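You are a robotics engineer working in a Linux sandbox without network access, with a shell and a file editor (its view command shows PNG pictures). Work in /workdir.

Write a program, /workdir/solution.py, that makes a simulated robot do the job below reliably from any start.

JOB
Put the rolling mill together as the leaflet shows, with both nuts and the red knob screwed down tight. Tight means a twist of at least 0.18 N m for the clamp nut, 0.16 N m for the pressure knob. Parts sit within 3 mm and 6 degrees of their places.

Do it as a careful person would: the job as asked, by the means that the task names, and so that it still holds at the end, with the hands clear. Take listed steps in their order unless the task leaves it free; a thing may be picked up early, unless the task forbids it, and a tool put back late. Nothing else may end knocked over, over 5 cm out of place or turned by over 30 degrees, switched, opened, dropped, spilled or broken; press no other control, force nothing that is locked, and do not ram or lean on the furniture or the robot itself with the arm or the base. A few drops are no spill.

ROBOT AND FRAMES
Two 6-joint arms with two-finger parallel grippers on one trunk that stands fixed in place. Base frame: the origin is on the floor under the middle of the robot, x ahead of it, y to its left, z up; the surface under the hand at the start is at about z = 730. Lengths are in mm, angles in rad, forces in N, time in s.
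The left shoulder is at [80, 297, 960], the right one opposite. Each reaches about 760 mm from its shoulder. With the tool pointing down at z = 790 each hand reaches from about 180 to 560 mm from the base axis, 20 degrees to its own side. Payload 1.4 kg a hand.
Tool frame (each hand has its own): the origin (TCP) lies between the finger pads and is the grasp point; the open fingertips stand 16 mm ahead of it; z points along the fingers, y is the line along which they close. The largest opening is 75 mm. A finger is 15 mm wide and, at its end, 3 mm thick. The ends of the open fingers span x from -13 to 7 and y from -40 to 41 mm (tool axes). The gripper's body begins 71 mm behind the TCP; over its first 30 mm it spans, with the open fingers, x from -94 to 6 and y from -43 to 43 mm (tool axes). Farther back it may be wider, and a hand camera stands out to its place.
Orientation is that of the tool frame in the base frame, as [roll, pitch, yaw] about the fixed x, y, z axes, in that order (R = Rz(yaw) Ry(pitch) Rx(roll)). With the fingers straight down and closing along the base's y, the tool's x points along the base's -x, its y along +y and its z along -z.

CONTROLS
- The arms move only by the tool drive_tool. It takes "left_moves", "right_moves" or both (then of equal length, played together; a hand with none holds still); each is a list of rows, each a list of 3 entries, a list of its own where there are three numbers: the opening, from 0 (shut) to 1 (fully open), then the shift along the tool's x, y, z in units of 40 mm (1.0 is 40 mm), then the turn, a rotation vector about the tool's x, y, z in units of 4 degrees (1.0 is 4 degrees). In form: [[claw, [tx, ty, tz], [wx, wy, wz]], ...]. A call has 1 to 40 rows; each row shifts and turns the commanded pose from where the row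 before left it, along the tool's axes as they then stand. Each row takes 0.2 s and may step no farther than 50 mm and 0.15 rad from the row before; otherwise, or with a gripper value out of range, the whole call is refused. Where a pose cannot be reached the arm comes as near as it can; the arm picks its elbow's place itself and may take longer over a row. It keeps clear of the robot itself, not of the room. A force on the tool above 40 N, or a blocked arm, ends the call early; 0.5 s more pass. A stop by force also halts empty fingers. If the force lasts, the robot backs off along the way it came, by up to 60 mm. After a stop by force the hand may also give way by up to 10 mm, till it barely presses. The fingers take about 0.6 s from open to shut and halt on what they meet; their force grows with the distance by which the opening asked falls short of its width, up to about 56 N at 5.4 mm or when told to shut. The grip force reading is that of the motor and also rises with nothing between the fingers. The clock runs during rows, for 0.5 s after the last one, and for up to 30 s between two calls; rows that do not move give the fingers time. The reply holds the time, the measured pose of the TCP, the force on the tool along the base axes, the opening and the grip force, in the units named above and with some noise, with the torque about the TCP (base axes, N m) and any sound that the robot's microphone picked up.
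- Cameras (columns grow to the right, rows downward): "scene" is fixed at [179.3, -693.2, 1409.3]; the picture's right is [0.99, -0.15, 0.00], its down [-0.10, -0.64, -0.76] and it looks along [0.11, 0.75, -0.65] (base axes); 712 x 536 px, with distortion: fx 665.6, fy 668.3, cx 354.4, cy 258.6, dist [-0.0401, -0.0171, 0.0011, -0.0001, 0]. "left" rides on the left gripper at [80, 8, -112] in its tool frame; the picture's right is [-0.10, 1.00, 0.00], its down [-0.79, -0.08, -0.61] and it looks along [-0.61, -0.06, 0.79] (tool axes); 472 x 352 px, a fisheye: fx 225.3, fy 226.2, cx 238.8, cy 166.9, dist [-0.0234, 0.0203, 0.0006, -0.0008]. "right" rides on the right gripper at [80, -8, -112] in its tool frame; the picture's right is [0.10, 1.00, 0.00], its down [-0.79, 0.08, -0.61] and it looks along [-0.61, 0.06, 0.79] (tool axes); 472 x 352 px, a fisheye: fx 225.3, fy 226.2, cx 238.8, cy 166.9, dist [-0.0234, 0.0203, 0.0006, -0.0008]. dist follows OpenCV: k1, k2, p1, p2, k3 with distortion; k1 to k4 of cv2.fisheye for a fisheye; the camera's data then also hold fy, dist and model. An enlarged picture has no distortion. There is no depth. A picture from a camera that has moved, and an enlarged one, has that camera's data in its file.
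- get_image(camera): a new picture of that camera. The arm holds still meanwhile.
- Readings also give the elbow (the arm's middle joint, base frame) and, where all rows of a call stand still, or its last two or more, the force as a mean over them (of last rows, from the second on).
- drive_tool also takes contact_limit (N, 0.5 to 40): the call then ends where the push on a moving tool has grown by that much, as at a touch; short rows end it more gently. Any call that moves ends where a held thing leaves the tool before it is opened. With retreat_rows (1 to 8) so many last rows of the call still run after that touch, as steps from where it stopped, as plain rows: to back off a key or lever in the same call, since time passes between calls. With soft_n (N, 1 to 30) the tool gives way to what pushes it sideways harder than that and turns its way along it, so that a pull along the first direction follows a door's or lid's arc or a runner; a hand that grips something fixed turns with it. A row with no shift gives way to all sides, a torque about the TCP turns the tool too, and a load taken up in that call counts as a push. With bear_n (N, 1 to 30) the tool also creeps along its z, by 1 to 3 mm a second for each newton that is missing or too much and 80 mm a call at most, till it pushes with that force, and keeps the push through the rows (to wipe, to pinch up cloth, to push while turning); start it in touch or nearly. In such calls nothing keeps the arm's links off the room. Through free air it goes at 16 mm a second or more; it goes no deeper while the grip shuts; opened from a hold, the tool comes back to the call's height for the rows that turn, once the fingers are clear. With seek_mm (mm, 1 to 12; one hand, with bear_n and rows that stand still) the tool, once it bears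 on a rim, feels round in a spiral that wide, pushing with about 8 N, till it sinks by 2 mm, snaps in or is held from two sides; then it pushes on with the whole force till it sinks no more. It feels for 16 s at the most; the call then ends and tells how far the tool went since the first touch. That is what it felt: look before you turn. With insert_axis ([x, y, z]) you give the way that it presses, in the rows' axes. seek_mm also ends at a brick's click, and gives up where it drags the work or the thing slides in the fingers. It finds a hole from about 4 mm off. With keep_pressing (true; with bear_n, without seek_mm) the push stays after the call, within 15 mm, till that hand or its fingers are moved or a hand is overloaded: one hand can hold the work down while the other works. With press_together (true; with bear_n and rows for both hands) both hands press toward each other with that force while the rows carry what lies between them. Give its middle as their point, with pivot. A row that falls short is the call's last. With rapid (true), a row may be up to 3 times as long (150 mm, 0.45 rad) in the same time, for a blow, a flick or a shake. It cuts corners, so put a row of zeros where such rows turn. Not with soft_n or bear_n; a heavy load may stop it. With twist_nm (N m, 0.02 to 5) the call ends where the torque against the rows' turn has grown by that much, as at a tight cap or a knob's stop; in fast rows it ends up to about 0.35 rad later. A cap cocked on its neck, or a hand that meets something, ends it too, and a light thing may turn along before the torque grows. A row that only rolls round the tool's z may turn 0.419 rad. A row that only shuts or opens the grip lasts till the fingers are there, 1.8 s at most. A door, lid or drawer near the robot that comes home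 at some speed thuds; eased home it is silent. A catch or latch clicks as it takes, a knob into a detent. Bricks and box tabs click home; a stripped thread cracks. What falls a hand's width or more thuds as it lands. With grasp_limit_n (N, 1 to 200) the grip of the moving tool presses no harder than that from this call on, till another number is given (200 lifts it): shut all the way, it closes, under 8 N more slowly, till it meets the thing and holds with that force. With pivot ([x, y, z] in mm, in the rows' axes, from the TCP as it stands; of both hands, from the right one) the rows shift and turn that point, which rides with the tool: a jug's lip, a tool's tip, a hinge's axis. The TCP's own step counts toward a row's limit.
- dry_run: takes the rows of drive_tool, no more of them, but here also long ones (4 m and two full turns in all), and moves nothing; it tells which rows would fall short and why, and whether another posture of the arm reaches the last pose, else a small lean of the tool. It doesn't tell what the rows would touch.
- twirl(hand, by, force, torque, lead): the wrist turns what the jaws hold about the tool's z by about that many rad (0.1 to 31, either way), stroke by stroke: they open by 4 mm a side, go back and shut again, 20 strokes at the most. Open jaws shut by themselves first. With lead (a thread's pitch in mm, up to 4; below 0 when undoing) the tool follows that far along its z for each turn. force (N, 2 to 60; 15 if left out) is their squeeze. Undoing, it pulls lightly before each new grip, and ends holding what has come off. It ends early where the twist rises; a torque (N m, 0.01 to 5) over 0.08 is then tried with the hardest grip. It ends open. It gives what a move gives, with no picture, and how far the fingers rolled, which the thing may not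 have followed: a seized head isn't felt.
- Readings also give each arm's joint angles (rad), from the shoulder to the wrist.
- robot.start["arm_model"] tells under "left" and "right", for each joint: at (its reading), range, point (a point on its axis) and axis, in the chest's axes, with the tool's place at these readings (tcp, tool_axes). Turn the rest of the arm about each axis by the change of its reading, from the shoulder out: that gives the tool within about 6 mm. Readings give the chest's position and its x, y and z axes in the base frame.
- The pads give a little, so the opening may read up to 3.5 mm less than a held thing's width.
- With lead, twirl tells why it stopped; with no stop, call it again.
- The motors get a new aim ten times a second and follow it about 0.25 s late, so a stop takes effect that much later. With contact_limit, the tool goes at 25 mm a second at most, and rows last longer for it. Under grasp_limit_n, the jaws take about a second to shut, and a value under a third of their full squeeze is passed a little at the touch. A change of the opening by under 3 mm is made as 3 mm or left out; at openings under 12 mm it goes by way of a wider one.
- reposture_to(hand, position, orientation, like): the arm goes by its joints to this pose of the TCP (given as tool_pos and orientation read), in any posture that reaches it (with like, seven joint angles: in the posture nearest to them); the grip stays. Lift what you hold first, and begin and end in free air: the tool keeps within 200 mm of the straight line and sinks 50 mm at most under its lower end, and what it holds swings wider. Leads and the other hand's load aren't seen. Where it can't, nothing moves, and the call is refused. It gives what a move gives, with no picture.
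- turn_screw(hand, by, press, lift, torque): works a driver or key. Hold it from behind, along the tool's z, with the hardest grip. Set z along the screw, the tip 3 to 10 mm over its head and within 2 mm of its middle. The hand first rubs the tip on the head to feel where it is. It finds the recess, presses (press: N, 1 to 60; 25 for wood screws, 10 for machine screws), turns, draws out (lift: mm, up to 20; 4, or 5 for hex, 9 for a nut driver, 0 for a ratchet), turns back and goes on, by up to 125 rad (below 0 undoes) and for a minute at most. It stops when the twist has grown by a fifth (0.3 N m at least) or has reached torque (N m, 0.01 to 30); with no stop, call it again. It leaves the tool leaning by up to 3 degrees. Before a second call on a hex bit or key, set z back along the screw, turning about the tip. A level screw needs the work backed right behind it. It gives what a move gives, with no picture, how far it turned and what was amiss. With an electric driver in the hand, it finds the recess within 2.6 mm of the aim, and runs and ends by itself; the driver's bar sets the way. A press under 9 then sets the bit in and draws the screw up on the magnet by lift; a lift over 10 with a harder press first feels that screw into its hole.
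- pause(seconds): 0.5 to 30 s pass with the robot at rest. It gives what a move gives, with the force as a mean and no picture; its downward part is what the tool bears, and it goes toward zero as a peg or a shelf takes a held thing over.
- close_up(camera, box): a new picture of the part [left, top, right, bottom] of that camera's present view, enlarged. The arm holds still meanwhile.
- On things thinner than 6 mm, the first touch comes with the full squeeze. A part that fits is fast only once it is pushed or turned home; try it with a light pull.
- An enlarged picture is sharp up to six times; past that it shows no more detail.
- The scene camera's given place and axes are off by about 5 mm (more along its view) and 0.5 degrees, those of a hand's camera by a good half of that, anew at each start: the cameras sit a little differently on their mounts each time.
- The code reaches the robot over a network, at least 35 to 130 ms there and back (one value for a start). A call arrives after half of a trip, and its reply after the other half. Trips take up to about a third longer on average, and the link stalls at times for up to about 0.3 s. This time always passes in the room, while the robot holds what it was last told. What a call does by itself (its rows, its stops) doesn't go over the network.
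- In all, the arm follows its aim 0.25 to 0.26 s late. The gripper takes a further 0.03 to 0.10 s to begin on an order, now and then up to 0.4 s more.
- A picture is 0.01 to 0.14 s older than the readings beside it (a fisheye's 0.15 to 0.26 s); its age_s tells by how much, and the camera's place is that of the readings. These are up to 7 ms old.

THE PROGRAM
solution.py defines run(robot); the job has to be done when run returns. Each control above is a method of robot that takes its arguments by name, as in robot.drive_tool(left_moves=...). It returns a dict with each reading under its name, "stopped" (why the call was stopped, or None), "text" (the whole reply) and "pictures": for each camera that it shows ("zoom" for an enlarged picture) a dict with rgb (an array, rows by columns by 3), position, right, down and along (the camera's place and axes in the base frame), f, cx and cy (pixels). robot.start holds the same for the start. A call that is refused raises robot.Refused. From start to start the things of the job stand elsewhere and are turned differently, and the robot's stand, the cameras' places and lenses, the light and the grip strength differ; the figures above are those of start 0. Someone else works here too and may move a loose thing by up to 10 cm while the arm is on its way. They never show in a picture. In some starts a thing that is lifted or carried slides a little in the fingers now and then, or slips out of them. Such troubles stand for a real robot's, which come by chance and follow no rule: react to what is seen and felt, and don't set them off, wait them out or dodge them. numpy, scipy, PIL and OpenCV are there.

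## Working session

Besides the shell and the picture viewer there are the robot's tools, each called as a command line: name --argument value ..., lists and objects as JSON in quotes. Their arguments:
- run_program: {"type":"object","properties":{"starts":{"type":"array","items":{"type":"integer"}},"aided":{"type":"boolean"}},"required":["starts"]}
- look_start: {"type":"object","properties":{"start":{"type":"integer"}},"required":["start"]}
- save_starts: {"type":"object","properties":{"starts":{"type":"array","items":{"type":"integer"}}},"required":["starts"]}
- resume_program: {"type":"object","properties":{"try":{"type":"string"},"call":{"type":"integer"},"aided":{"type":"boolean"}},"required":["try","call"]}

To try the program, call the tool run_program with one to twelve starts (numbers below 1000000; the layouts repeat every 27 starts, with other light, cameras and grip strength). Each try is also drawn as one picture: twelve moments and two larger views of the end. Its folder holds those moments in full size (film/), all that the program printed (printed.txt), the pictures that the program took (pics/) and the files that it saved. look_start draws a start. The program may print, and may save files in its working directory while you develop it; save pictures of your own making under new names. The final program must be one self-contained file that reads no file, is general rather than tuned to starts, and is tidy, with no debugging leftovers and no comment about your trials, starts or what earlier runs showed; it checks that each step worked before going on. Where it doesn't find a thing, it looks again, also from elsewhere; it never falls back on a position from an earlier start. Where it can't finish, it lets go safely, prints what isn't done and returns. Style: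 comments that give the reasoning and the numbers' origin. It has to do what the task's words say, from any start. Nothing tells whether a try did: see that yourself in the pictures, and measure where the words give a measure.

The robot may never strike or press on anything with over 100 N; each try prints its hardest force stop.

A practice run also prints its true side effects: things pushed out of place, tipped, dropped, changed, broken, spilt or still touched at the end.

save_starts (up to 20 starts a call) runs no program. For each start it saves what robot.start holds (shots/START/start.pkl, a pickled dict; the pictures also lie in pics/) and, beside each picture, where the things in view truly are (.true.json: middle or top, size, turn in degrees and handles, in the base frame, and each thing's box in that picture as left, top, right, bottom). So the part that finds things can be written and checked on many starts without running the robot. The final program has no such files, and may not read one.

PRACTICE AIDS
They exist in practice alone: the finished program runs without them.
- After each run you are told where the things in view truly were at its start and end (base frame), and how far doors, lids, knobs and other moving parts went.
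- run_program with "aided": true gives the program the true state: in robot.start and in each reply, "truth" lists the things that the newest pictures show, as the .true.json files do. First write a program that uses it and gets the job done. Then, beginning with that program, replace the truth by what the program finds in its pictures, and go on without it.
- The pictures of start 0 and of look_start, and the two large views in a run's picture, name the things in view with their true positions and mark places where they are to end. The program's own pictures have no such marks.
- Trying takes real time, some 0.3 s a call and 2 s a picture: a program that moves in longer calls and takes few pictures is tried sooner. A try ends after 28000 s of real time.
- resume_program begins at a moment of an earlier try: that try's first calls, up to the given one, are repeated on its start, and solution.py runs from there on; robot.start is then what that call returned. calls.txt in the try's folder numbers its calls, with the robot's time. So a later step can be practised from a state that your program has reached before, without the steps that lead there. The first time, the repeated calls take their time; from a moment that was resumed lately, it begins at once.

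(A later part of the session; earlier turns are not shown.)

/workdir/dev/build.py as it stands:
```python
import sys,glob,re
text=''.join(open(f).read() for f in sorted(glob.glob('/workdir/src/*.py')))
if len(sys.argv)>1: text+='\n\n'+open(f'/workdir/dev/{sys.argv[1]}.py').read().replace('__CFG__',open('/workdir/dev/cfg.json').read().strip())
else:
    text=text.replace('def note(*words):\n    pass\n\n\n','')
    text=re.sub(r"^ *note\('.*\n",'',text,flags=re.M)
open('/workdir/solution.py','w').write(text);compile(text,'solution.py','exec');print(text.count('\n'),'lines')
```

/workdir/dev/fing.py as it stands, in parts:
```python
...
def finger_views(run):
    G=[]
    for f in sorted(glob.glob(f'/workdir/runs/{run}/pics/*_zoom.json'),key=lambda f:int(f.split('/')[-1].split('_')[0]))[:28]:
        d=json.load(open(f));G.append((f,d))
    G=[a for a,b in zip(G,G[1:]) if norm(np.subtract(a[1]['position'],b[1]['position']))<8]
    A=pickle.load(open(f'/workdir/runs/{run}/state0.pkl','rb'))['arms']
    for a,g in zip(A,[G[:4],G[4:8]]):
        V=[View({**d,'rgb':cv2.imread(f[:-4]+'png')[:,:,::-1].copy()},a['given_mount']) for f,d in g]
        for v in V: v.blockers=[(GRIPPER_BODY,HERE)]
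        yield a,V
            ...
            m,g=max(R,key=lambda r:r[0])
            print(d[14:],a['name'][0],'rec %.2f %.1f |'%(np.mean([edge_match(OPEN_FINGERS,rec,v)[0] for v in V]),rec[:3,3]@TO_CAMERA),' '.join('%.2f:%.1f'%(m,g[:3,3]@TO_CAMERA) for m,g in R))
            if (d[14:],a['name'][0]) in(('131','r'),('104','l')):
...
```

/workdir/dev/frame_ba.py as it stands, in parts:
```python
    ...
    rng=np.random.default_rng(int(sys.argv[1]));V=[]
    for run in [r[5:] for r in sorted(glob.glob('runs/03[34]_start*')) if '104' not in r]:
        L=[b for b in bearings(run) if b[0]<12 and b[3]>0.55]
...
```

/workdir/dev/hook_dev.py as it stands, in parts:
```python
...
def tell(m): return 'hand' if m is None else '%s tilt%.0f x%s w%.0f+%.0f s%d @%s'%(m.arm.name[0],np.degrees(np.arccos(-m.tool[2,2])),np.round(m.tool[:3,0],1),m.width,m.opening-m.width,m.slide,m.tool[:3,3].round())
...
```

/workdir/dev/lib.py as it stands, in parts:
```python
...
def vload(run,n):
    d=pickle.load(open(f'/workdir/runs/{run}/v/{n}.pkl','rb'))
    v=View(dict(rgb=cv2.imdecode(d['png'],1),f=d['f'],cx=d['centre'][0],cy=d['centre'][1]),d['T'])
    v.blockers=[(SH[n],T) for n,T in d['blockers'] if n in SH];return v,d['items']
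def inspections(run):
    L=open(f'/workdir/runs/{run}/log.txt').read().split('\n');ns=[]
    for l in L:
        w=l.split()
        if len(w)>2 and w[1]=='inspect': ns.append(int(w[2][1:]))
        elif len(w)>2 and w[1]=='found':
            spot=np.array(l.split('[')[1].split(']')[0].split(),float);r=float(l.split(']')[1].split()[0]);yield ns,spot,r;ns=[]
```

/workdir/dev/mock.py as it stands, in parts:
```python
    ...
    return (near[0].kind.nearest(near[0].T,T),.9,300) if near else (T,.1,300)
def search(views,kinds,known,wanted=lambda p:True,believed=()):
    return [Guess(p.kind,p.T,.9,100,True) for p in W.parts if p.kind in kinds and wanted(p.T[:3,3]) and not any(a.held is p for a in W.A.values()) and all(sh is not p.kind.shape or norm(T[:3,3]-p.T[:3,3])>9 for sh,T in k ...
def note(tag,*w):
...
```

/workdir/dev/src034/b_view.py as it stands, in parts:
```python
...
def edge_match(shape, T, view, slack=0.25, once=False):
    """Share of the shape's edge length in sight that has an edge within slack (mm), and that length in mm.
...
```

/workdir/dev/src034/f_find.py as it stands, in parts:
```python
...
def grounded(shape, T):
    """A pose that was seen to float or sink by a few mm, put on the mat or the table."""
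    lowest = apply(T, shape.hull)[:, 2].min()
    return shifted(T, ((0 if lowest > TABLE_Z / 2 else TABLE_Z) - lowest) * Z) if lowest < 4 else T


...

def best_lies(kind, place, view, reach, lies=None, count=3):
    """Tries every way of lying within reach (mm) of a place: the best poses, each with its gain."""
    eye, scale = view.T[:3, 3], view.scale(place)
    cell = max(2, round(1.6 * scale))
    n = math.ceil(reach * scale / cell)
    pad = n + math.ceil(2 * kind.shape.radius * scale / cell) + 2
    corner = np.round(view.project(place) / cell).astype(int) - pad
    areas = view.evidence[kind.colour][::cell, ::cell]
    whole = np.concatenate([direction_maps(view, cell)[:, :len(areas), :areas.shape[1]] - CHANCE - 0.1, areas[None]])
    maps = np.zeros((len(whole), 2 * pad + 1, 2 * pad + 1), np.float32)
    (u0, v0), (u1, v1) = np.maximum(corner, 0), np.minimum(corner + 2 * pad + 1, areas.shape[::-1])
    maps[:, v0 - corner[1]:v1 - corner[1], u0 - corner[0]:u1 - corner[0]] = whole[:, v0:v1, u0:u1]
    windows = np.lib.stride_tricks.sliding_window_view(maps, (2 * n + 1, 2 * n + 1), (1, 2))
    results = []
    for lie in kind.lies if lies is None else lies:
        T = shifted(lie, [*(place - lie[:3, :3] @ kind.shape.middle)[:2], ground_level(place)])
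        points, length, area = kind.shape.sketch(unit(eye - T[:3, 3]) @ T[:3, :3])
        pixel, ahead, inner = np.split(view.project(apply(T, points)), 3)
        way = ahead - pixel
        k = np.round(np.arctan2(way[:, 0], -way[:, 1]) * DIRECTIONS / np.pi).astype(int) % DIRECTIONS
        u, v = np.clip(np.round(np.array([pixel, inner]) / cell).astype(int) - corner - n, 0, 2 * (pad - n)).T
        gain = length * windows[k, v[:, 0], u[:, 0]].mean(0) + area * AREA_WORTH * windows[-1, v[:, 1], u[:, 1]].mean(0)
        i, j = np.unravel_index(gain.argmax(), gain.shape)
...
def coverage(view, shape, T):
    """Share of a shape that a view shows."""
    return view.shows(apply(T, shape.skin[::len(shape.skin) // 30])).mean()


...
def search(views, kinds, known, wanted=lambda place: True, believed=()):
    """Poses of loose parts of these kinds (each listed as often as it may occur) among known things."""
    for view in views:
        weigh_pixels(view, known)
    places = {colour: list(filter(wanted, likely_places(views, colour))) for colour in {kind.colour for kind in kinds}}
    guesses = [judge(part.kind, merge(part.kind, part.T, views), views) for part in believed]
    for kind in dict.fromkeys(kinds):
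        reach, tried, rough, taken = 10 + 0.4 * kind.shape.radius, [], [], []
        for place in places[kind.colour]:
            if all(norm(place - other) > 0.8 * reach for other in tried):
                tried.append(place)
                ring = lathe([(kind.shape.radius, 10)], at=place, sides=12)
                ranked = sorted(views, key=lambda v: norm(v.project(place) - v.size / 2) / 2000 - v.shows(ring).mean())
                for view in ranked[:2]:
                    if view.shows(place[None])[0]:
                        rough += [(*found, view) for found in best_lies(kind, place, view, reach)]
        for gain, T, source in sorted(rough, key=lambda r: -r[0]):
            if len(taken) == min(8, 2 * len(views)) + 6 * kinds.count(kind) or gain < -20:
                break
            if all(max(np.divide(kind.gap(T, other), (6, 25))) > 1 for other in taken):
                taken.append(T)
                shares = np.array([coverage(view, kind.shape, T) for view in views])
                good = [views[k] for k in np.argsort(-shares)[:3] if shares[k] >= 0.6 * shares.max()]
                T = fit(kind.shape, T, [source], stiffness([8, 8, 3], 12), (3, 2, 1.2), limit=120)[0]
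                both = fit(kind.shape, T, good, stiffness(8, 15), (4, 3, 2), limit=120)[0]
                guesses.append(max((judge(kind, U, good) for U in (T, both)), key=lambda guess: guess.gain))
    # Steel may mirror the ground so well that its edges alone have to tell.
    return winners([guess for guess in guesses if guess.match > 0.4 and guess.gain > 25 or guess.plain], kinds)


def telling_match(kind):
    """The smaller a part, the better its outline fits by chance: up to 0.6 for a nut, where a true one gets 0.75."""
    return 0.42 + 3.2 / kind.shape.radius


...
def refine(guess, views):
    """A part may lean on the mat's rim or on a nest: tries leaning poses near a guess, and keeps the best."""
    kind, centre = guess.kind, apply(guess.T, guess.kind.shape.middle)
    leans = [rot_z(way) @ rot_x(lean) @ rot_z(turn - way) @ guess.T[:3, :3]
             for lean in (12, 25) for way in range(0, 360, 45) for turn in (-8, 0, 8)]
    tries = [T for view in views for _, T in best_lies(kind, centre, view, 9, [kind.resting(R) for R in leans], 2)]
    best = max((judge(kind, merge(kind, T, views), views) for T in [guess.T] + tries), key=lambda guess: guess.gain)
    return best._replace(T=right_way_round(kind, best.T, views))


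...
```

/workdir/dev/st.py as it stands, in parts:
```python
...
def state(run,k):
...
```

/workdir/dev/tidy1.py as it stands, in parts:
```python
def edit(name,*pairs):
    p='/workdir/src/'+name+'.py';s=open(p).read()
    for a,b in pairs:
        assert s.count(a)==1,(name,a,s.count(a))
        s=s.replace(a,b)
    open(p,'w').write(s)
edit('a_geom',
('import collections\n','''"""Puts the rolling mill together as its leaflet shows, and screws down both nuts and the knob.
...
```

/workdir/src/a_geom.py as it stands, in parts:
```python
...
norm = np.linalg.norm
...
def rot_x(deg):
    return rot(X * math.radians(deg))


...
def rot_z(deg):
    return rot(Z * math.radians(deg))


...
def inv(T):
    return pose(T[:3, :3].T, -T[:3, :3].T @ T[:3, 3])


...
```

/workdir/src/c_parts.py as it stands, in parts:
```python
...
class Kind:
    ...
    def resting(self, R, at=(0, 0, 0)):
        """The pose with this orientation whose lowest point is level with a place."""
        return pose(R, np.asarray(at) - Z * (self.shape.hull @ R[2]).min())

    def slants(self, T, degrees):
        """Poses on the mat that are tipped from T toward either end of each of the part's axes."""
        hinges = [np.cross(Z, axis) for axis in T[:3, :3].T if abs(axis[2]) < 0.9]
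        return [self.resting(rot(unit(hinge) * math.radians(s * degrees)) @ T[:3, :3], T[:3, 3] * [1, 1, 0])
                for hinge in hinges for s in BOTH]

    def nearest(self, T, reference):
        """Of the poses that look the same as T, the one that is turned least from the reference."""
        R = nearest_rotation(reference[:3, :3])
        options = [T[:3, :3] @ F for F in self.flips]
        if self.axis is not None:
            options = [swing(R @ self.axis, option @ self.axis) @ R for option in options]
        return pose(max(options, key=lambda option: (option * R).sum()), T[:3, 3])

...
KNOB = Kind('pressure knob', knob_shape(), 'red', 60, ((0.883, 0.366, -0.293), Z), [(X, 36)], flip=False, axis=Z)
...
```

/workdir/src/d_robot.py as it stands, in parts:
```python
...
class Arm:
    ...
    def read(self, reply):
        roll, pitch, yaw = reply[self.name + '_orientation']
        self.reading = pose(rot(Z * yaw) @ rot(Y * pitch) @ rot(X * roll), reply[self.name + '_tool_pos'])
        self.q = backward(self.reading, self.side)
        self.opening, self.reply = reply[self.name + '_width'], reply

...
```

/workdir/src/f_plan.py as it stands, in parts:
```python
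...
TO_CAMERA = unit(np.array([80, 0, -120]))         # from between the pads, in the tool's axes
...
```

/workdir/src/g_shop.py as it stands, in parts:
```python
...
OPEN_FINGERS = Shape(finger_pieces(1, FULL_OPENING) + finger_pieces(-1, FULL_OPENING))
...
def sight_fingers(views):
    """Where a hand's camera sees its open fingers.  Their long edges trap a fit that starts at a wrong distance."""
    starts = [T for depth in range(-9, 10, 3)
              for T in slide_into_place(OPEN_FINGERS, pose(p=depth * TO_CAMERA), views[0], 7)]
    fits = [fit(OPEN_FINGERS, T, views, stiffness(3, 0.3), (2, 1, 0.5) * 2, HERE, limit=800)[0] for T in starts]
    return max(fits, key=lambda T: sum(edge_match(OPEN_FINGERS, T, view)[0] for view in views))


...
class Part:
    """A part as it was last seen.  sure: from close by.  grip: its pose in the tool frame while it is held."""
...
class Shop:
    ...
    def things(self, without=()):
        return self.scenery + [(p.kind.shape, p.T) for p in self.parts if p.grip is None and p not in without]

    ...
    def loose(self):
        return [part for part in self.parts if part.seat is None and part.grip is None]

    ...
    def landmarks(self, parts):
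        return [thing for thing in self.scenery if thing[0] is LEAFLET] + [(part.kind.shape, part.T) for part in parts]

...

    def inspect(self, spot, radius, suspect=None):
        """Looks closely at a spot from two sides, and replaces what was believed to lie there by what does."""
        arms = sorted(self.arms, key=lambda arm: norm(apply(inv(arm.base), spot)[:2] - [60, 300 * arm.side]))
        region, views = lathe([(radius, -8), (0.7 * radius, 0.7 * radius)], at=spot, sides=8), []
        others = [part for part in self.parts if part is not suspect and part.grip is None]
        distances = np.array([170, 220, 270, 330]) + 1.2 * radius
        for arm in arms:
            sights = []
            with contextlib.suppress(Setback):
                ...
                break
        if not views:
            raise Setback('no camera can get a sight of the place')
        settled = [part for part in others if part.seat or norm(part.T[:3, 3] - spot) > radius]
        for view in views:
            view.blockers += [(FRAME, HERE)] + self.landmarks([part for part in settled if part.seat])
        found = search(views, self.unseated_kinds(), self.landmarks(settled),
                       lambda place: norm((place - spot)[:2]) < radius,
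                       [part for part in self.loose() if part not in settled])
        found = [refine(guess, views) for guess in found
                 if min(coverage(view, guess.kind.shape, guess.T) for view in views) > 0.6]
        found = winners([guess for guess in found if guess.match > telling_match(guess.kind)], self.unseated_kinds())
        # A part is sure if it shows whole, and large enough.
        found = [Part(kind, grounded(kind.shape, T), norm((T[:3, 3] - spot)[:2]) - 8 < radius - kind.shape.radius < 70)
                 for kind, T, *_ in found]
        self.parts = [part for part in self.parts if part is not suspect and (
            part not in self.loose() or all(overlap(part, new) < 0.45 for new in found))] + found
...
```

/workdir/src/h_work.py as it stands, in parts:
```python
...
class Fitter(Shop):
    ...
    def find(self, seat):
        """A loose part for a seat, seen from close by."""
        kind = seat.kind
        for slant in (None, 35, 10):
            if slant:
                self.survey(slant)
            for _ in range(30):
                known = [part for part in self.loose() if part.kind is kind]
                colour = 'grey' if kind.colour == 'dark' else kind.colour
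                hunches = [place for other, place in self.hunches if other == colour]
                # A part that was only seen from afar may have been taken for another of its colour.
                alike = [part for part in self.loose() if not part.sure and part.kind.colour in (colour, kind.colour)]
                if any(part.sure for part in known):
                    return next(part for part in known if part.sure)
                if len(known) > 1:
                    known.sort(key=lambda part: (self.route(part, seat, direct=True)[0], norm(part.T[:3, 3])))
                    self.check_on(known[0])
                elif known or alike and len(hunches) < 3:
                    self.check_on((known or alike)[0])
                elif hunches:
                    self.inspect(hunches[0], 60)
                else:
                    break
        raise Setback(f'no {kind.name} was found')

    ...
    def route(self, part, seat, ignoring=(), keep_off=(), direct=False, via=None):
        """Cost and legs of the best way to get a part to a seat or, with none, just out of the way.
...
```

View /workdir/view/a.png

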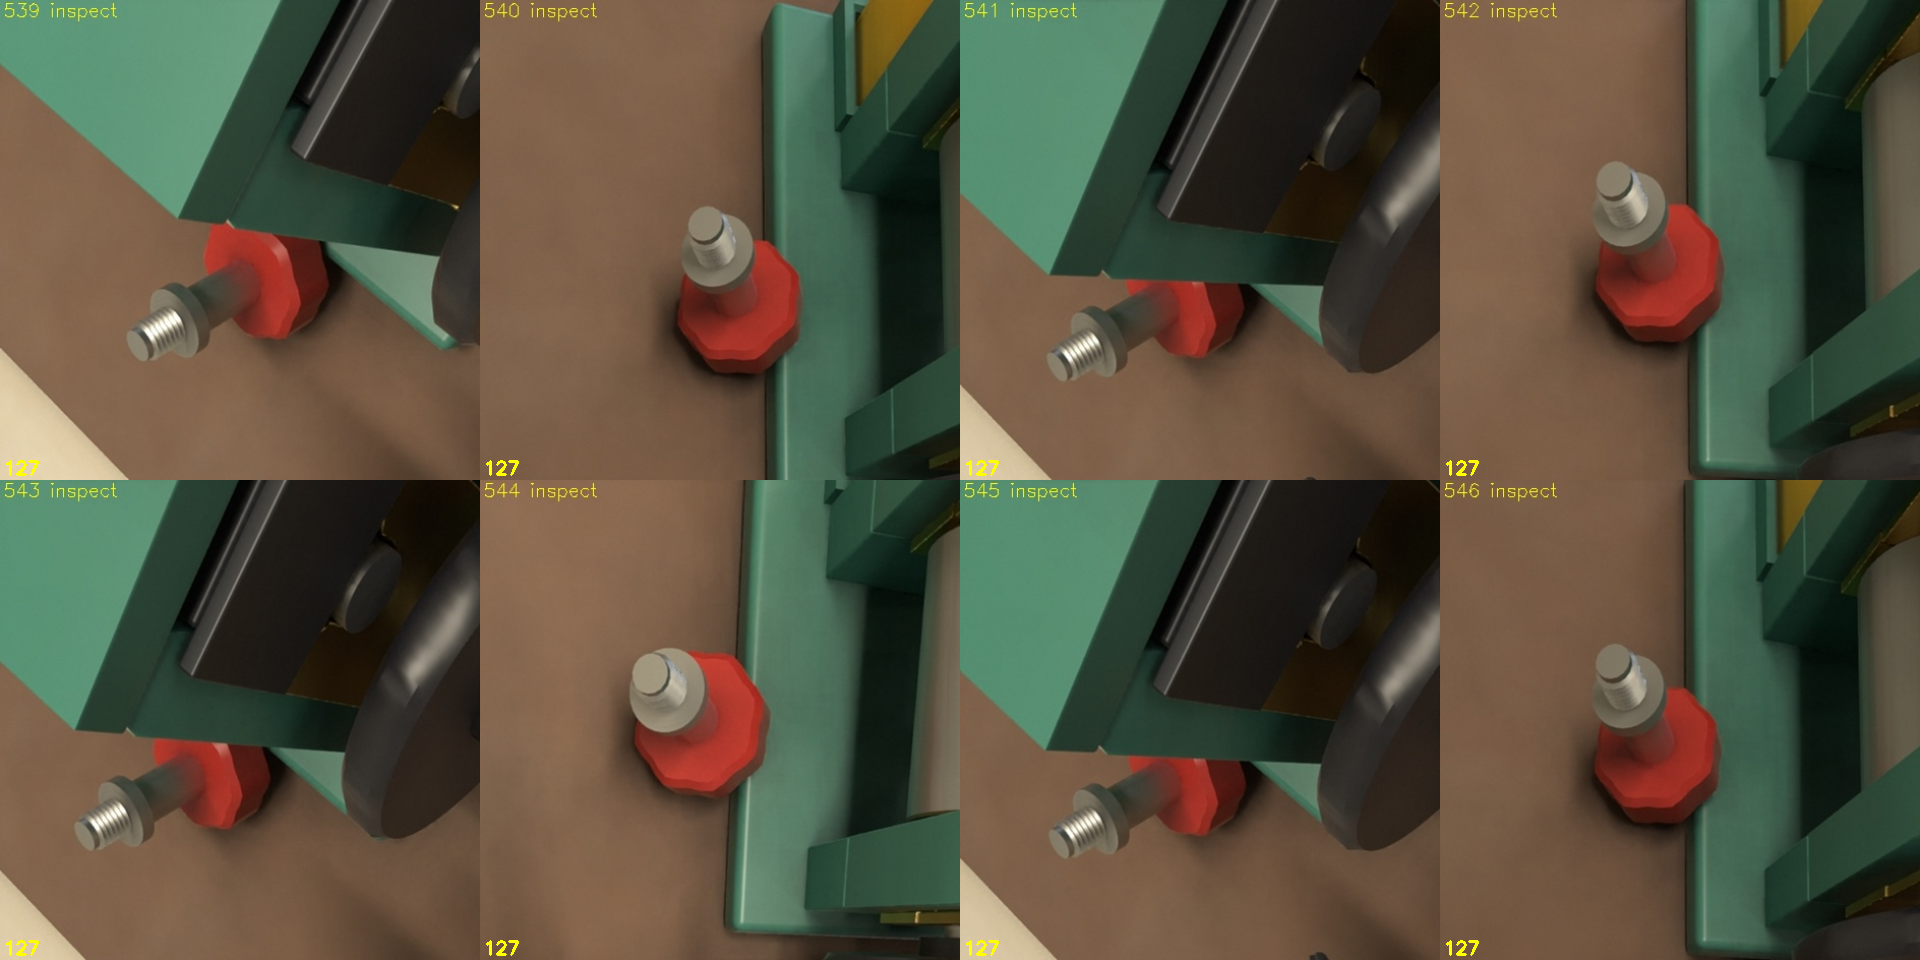

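```bash
cd /workdir && cat dev/st.py; cat > dev/lean127.py <<'EOF'
exec(open('/workdir/dev/st.py').read())
run='034_start127'
F,seats=state(run,15)[:2]
I=[i for i in inspections(run) if i[0] and i[0][0]>=535][:6]
seated=[p for p in F.parts if p.seat]
for ns,spot,r in I:
    V=[vload(run,n)[0] for n in ns]
    t=time.time()
    G=search(V,[KNOB],F.landmarks(seated),lambda p:norm((p-spot)[:2])<r,[])
    print(ns,spot,r,[(g.match,g.gain,g.T[:3,3],g.T[:3,2],[coverage(v,g.kind.shape,g.T) for v in V]) for g in G],round(time.time()-t,1))
    for g in G:
        g=refine(g,V);print('   ->',g.match,g.gain,g.T[:3,3],g.T[:3,2],telling_match(KNOB))
EOF
OMP_NUM_THREADS=1 python dev/lean127.py
```

```text
import sys
sys.path.insert(0,'/workdir/dev')
from lib import *
import types
def tell(m): return 'hand' if m is None else '%s tilt%.0f z%s x%s w%.0f+%.0f s%d @%s'%(m.arm.name[0],np.degrees(np.arccos(-m.tool[2,2])),np.round(m.tool[:3,2],1),np.round(m.tool[:3,0],1),m.width,m.opening-m.width,m.slide,m.tool[:3,3].round())
def truth_state(s):
    start=pickle.load(open(f'/workdir/shots/{s}/start.pkl','rb'));shop=Fitter(types.SimpleNamespace(start=start,Refused=RuntimeError));K={k.name:k for k in KIT};T={}
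    for f in glob.glob(f'/workdir/shots/{s}/pics/*.true.json'):
        d=json.load(open(f))
        for t in d if isinstance(d,list) else d.get('things',d): T[(t['name'],tuple(t['centre']))]=t
    o=np.array([t['centre'] for t in T.values() if t['name']=='bridge plate'][0])*[1,1,0]+[35,247,739]
    for a in shop.arms:
        a.base=a.usual_base=pose(p=-o);a.q=np.array([0.25*a.side,-0.35,1.35,1.35,0,0]);a.aim=a.reading=forward(a.q,a.side)[0]
    for t in T.values():
        k=K[t['name']];c=np.array(t['centre'])-o;h=t['foot_top_z'][1]-t['foot_top_z'][0];bb=box(*np.c_[k.shape.low,k.shape.high].ravel())
        Rs=[rot_z(a)@rot_x(t['tilt'])@rot_z(-a) for a in range(0,360,15)];R=rot_z(t['yaw']+90)@min(Rs,key=lambda R:round(abs(np.ptp(bb@R[2])-h)))
        U=pose(R,c-R@k.shape.middle);low=apply(U,k.shape.hull)[:,2].min();g=0 if abs(low)<2 else -9 if abs(low+9)<2 else low
        shop.parts.append(Part(k,shifted(U,(g-low)*Z)))
    shop.scenery=[(TABLE,HERE),(MAT,HERE),(WALL,HERE),(FRAME,HERE),(LEAFLET,pose(p=(275,-10,-9)))]
    return shop,leaflet_steps()
def state(run,k):
    if run.isdigit(): return truth_state(int(run))
    S=pickle.load(open(f'/workdir/runs/{run}/state{k}.pkl','rb'));start=pickle.load(open('/workdir/shots/0/start.pkl','rb'))
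    shop=Fitter(types.SimpleNamespace(start=start,Refused=RuntimeError));seats=leaflet_steps()
    for a,d in zip(shop.arms,S['arms']): a.__dict__.update(d);a.base=a.usual_base
    shop.scenery=[(TABLE,HERE),(MAT,HERE),(WALL,HERE),(FRAME,HERE),(LEAFLET,S['leaflet'])];shop.hunches=S['hunches'];K={k.name:k for k in KIT}
    for n,T,sure,k in S['parts']:
        p=Part(K[n],T,sure);shop.parts.append(p)
        if k is not None: p.seat=seats[k];seats[k].part=p
    return shop,seats
[535, 536] [  0.  -0. 156.] 48.77 [] 0.1
[537, 538] [  0.  -0. 156.] 140.77 [] 0.1
[539, 540] [68.  4. 10.] 60.0 [] 0.6
[541, 542] [56. 12. 10.] 60.0 [] 0.7
[543, 544] [56. 16. 10.] 60.0 [] 1.0
[545, 546] [56. 12. 10.] 60.0 [] 0.5
```

```bash
cd /workdir && cat > /tmp/e3.py <<'EOF'
exec(open('/workdir/dev/tidy1.py').read().split("edit('a_geom'")[0])
edit('c_parts',
('''    def nearest(self, T, reference):''',
'''    def leaning(self, orientations, angles):
        """Poses that are tipped from some orientations by so many degrees, each to eight sides."""
        return [self.resting(rot_z(side) @ rot_x(angle) @ rot_z(-side) @ R)
                for R in orientations for angle in angles for side in range(0, 360, 45)]

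    def nearest(self, T, reference):'''))
edit('f_find',
('''def best_lies(kind, place, view, reach, lies=None, count=3):
    """Tries every way of lying within''','''def best_lies(kind, place, view, reach, lies, count=3):
    """Tries ways of lying within'''),
("for lie in kind.lies if lies is None else lies:","for lie in lies:"),
('''believed=()):
    """Poses of loose parts of these kinds (each listed as often as it may occur) among known things."""''',
'''believed=(), lost=None):
    """Poses of loose parts of these kinds (each listed as often as it may occur) among known things.

    A kind that is lost may have fallen against something, and is tried at all sorts of slants."""'''),
('''        for place in places[kind.colour]:
            if all(norm''','''        lies = kind.lies + (kind.leaning([lie[:3, :3] for lie in kind.lies], (18, 36)) if kind is lost else [])
        for place in places[kind.colour]:
            if all(norm'''),
("best_lies(kind, place, view, reach)]","best_lies(kind, place, view, reach, lies)]"),
('''    leans = [rot_z(way) @ rot_x(lean) @ rot_z(turn - way) @ guess.T[:3, :3]
             for lean in (12, 25) for way in range(0, 360, 45) for turn in (-8, 0, 8)]
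    tries = [T for view in views for _, T in best_lies(kind, centre, view, 9, [kind.resting(R) for R in leans], 2)]
''','''    leans = kind.leaning([rot_z(turn) @ guess.T[:3, :3] for turn in (-8, 0, 8)], (12, 25))
    tries = [T for view in views for _, T in best_lies(kind, centre, view, 9, leans, 2)]
'''))
edit('g_shop',
("def inspect(self, spot, radius, suspect=None):","def inspect(self, spot, radius, suspect=None, lost=None):"),
("[part for part in self.loose() if part not in settled])","[part for part in self.loose() if part not in settled], lost)"))
edit('h_work',("self.inspect(hunches[0], 60)","self.inspect(hunches[0], 60, lost=kind)"))
EOF
python /tmp/e3.py; sed -i 's/<r,\[\])/<r,[],KNOB)/' dev/lean127.py; grep -n "believed" dev/mock.py dev/hook_dev.py; OMP_NUM_THREADS=1 python dev/lean127.py
```

```text
dev/mock.py:63:def search(views,kinds,known,wanted=lambda p:True,believed=()):
[535, 536] [  0.  -0. 156.] 48.77 [] 0.2
[537, 538] [  0.  -0. 156.] 140.77 [] 0.1
[539, 540] [68.  4. 10.] 60.0 [(np.float64(0.7677399184365116), np.float64(271.2217514775182), array([72.12, 14.66, 31.43]), array([-0.48, -0.01, -0.87]), [np.float64(0.9354838709677419), np.float64(1.0)])] 1.2
   -> 0.7728664243425708 272.2309448241982 [72.77 16.25 32.55] [-0.49 -0.02 -0.87] 0.5240133527586391
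[541, 542] [56. 12. 10.] 60.0 [(np.float64(0.7576401412000549), np.float64(250.80392825476468), array([72.62, 16.3 , 30.75]), array([-0.5 , -0.01, -0.87]), [np.float64(0.9032258064516129), np.float64(1.0)])] 0.9
   -> 0.7573125874544034 249.27039719156852 [72.7  16.38 32.5 ] [-0.49 -0.02 -0.87] 0.5240133527586391
[543, 544] [56. 16. 10.] 60.0 [(np.float64(0.7727291210659524), np.float64(255.76994198602654), array([71.77, 13.94, 30.82]), array([-0.49, -0.01, -0.87]), [np.float64(0.9032258064516129), np.float64(1.0)])] 1.1
   -> 0.7749780921344007 255.62266502924774 [72.11 14.53 32.17] [-0.48 -0.01 -0.87] 0.5240133527586391
[545, 546] [56. 12. 10.] 60.0 [(np.float64(0.7602220256819837), np.float64(254.53214440083906), array([72.72, 16.14, 30.74]), array([-0.49, -0.01, -0.87]), [np.float64(0.9032258064516129), np.float64(1.0)])] 0.9
   -> 0.7636187196761898 253.99226959224936 [72.89 16.49 32.28] [-0.49 -0.02 -0.87] 0.5240133527586391
```

```bash
cd /workdir && sed -i 's/wanted=lambda p:True,believed=()):/wanted=lambda p:True,believed=(),lost=None):/' dev/mock.py && cat >> dev/lean127.py <<'EOF'
F.parts=seated+[Part(KNOB,grounded(KNOB.shape,g.T),True)]
t=time.time();c,legs=F.route(F.parts[-1],seats[15]);print(c,round(time.time()-t))
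for a,b in legs: print(tell(a),'->',tell(b))
EOF
OMP_NUM_THREADS=1 python dev/lean127.py | tail -5; cat dev/recal.py | head -30
```

```text
   -> 0.7636187196761898 253.99226959224936 [72.89 16.49 32.28] [-0.49 -0.02 -0.87] 0.5240133527586391
40.61454857199924 30
l tilt15 z[-0.2 -0.1 -1. ] x[-1.   0.2  0.2] w36+22 s0 @[66. 17. 26.] -> l tilt15 z[ 0.2  0.1 -1. ] x[-0.9 -0.3 -0.3] w36+22 s0 @[ 36. 279.  19.]
l tilt50 z[ 0.4  0.7 -0.6] x[-0.4 -0.5 -0.8] w36+22 s8 @[ 37. 275.  14.] -> l tilt43 z[ 0.2 -0.7 -0.7] x[ 0.3 -0.7  0.7] w36+22 s0 @[ 46. 269.  22.]
l tilt29 z[-0.1  0.5 -0.9] x[-0.4  0.8  0.5] w36+22 s0 @[ 46. 263.  27.] -> l tilt45 z[ 0.7  0.2 -0.7] x[-0.7 -0.2 -0.7] w36+16 s0 @[ -8.  -2. 177.]
import sys;sys.path.insert(0,'/workdir/dev')
from st import *
def pic(run,n):
    d=json.load(open(f'/workdir/runs/{run}/pics/{n:03d}_zoom.json'));d['rgb']=cv2.imread(f'/workdir/runs/{run}/pics/{n:03d}_zoom.png')[:,:,::-1].copy();return d
def replay(run):
    s=int(run.split('start')[1]);start=pickle.load(open(f'/workdir/shots/{s%27}/start.pkl','rb'))
    ns=iter(sorted(int(f.split('/')[-1].split('_')[0]) for f in glob.glob(f'/workdir/runs/{run}/pics/*_zoom.png')))
    robot=types.SimpleNamespace(start=start,close_up=lambda **k:dict(pictures=dict(zoom=pic(run,next(ns)))))
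    shop=Fitter(robot)
    def travel(arm,q): arm.q=q
    shop.travel=travel
    return shop
if __name__=='__main__':
    import lib
    shop=replay(sys.argv[1]);ims=[]
    def note(tag,*w):
        if w and isinstance(w[0],View): ims.append(label(cv2.resize(draw(w[0],w[1]),(330,330),interpolation=cv2.INTER_AREA),'%d %.2f'%(len(ims),w[2])));w=w[2:]
        print(tag,*[np.round(x,2) for x in w])
    lib.note=note
    try: shop.get_bearings()
    except (Setback,StopIteration) as e: print(e)
    out(ims[int(sys.argv[2]):int(sys.argv[2])+8],4)
```

```bash
cd /workdir; (OMP_NUM_THREADS=1 python dev/recal.py 034_start131 0 2>&1 | tail -20) ; (for L in 19 7; do Q=1 OMP_NUM_THREADS=1 timeout 500 python dev/mock.py $L > /tmp/m$L.txt 2>&1 & done; wait; tail -n 8 /tmp/m19.txt /tmp/m7.txt | cut -c1-200)
```

```text
Traceback (most recent call last):
  File "/workdir/dev/recal.py", line 15, in <module>
    shop=replay(sys.argv[1]);ims=[]
  File "/workdir/dev/recal.py", line 9, in replay
    shop=Fitter(robot)
  File "/workdir/src/h_work.py", line 21, in __init__
    self.troubles = (Setback, robot.Refused, ArithmeticError, LookupError, ValueError, StopIteration, cv2.error)
                              ^^^^^^^^^^^^^
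AttributeError: 'types.SimpleNamespace' object has no attribute 'Refused'
==> /tmp/m19.txt <==
14 clamp nut ok cpu 3 sim 229
   arc left 232 0.0
15 pressure knob ok cpu 3 sim 229
True
True
True
total sim 1674.20000000019 calls 822
MB 183

==> /tmp/m7.txt <==
14 clamp nut ok cpu 3 sim 228
   arc left 184 14.999999999999996
15 pressure knob ok cpu 6 sim 279
True
True
True
total sim 1589.6000000001723 calls 802
MB 183
```

```bash
cd /workdir && sed -i 's/robot=types.SimpleNamespace(start=start,close_up/robot=types.SimpleNamespace(Refused=RuntimeError,start=start,close_up/' dev/recal.py; cat > /tmp/f.py <<'EOF'
exec(open('/workdir/dev/fing.py').read().split("if __name__")[0])
for d in sorted(glob.glob('runs/03[34]_start*')):
    for a,V in finger_views(d[5:]):
        rec=a['given_mount']@inv(a['mount']);t=time.time()
        G=[sight_fingers(V[:k]) for k in (1,4)]
        print(d[14:],a['name'][0],'%.1f'%(rec[:3,3]@TO_CAMERA),' '.join('%.2f:%.1f'%(np.mean([edge_match(OPEN_FINGERS,g,v)[0] for v in V]),g[:3,3]@TO_CAMERA) for g in G),'%.0fs'%(time.time()-t),end=' | ')
    print()
EOF
(OMP_NUM_THREADS=1 python dev/recal.py 034_start131 0 2>&1 | tail -20 | cut -c1-100) & OMP_NUM_THREADS=1 python /tmp/f.py > /tmp/f.txt; wait; cat /tmp/f.txt
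```

```text
cal 0.65 [-17.48 -11.67  -0.37  -0.08   0.01   0.01]
cal 0.75 [-1.22  5.68 -1.04 -0.01 -0.02  0.01]
cal 0.74 [-1.75 -0.76 -0.79  0.01  0.   -0.  ]
cal 0.77 [ 0.58 -3.06  1.74 -0.01 -0.   -0.  ]
cal 0.78 [ 1.87  0.99 -0.03 -0.    0.    0.  ]
cal 0.74 [ 1.98  2.09 -0.33  0.   -0.    0.  ]
cal 0.75 [-0.8  -0.17  1.07 -0.    0.    0.  ]
cal 0.75 [-0.25 -2.42  0.32 -0.   -0.   -0.  ]
cal 0.73 [ 16.74 -22.41  -3.24  -0.02  -0.01  -0.04]
cal 0.73 [-6.17 10.97 -8.14  0.01  0.06  0.01]
cal 0.68 [-0.81  4.13  0.62  0.01  0.    0.  ]
cal 0.8 [ 0.15  3.71 -0.54  0.01 -0.    0.01]
cal 0.76 [ 2.08 -4.43 -3.47 -0.02 -0.   -0.01]
cal 0.77 [-3.5  -0.34 -1.54 -0.01  0.01  0.01]
cal 0.75 [-0.47  3.78  0.08  0.01  0.01  0.  ]
cal 0.78 [-0.57  0.34 -1.14  0.    0.01  0.  ]
104 l 0.2 0.63:-6.0 0.65:-6.2 1s | 104 r 0.1 0.71:0.4 0.73:0.1 1s | 
86 l -4.0 0.60:-3.7 0.65:-4.1 1s | 86 r 0.8 0.69:1.0 0.71:0.8 1s | 
87 l -2.7 0.70:-2.7 0.71:-2.8 1s | 87 r -0.4 0.68:-0.2 0.69:-0.5 1s | 
89 l 2.1 0.66:2.2 0.68:2.1 1s | 89 r -0.3 0.70:-0.3 0.71:-0.4 1s | 
90 l 3.8 0.64:3.7 0.65:3.6 1s | 90 r -3.1 0.69:-3.7 0.69:-3.8 1s | 
91 l -3.0 0.67:-2.9 0.69:-3.0 1s | 91 r -1.6 0.71:-1.5 0.72:-1.8 1s | 
97 l 3.6 0.69:3.8 0.72:3.6 1s | 97 r 0.9 0.67:1.0 0.69:0.9 1s | 
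98 l -0.5 0.63:-0.9 0.68:-1.7 1s | 98 r 1.2 0.70:1.1 0.71:1.1 1s | 
108 l 2.1 0.65:2.1 0.66:2.1 1s | 108 r 4.7 0.69:4.7 0.70:4.7 1s | 
110 l 3.2 0.69:3.3 0.70:3.2 1s | 110 r 7.0 0.69:6.8 0.70:7.0 1s | 
121 l -1.7 0.67:-1.9 0.71:-1.7 1s | 121 r 2.0 0.68:2.3 0.70:2.0 1s | 
127 l -1.0 0.67:-0.7 0.70:-1.0 1s | 127 r 1.1 0.70:1.2 0.71:1.1 1s | 
128 l -2.3 0.70:-2.1 0.72:-2.3 1s | 128 r -0.1 0.63:-1.1 0.64:-0.8 1s | 
129 l -0.4 0.64:-1.4 0.68:-0.4 1s | 129 r 3.0 0.66:3.1 0.69:1.7 1s | 
131 l 0.2 0.68:0.4 0.70:0.2 1s | 131 r -1.9 0.67:-7.9 0.69:-8.1 1s | 
133 l 2.1 0.65:2.1 0.67:1.9 1s | 133 r -0.3 0.68:-0.0 0.71:-0.6 1s | 
```

```bash
cd /workdir && python dev/build.py >/dev/null; awk 'length>120' solution.py; python -m pyflakes solution.py 2>&1 | head -5; python dev/build.py hook_dev; cat dev/cfg.json; df -h /workdir | tail -1; du -sh runs
```

```text
python3.13: No module named pyflakes
2647 lines
{"truth":0,"undo":0}
/dev/vda        252G   14G   68G  17% /
12G	runs
```

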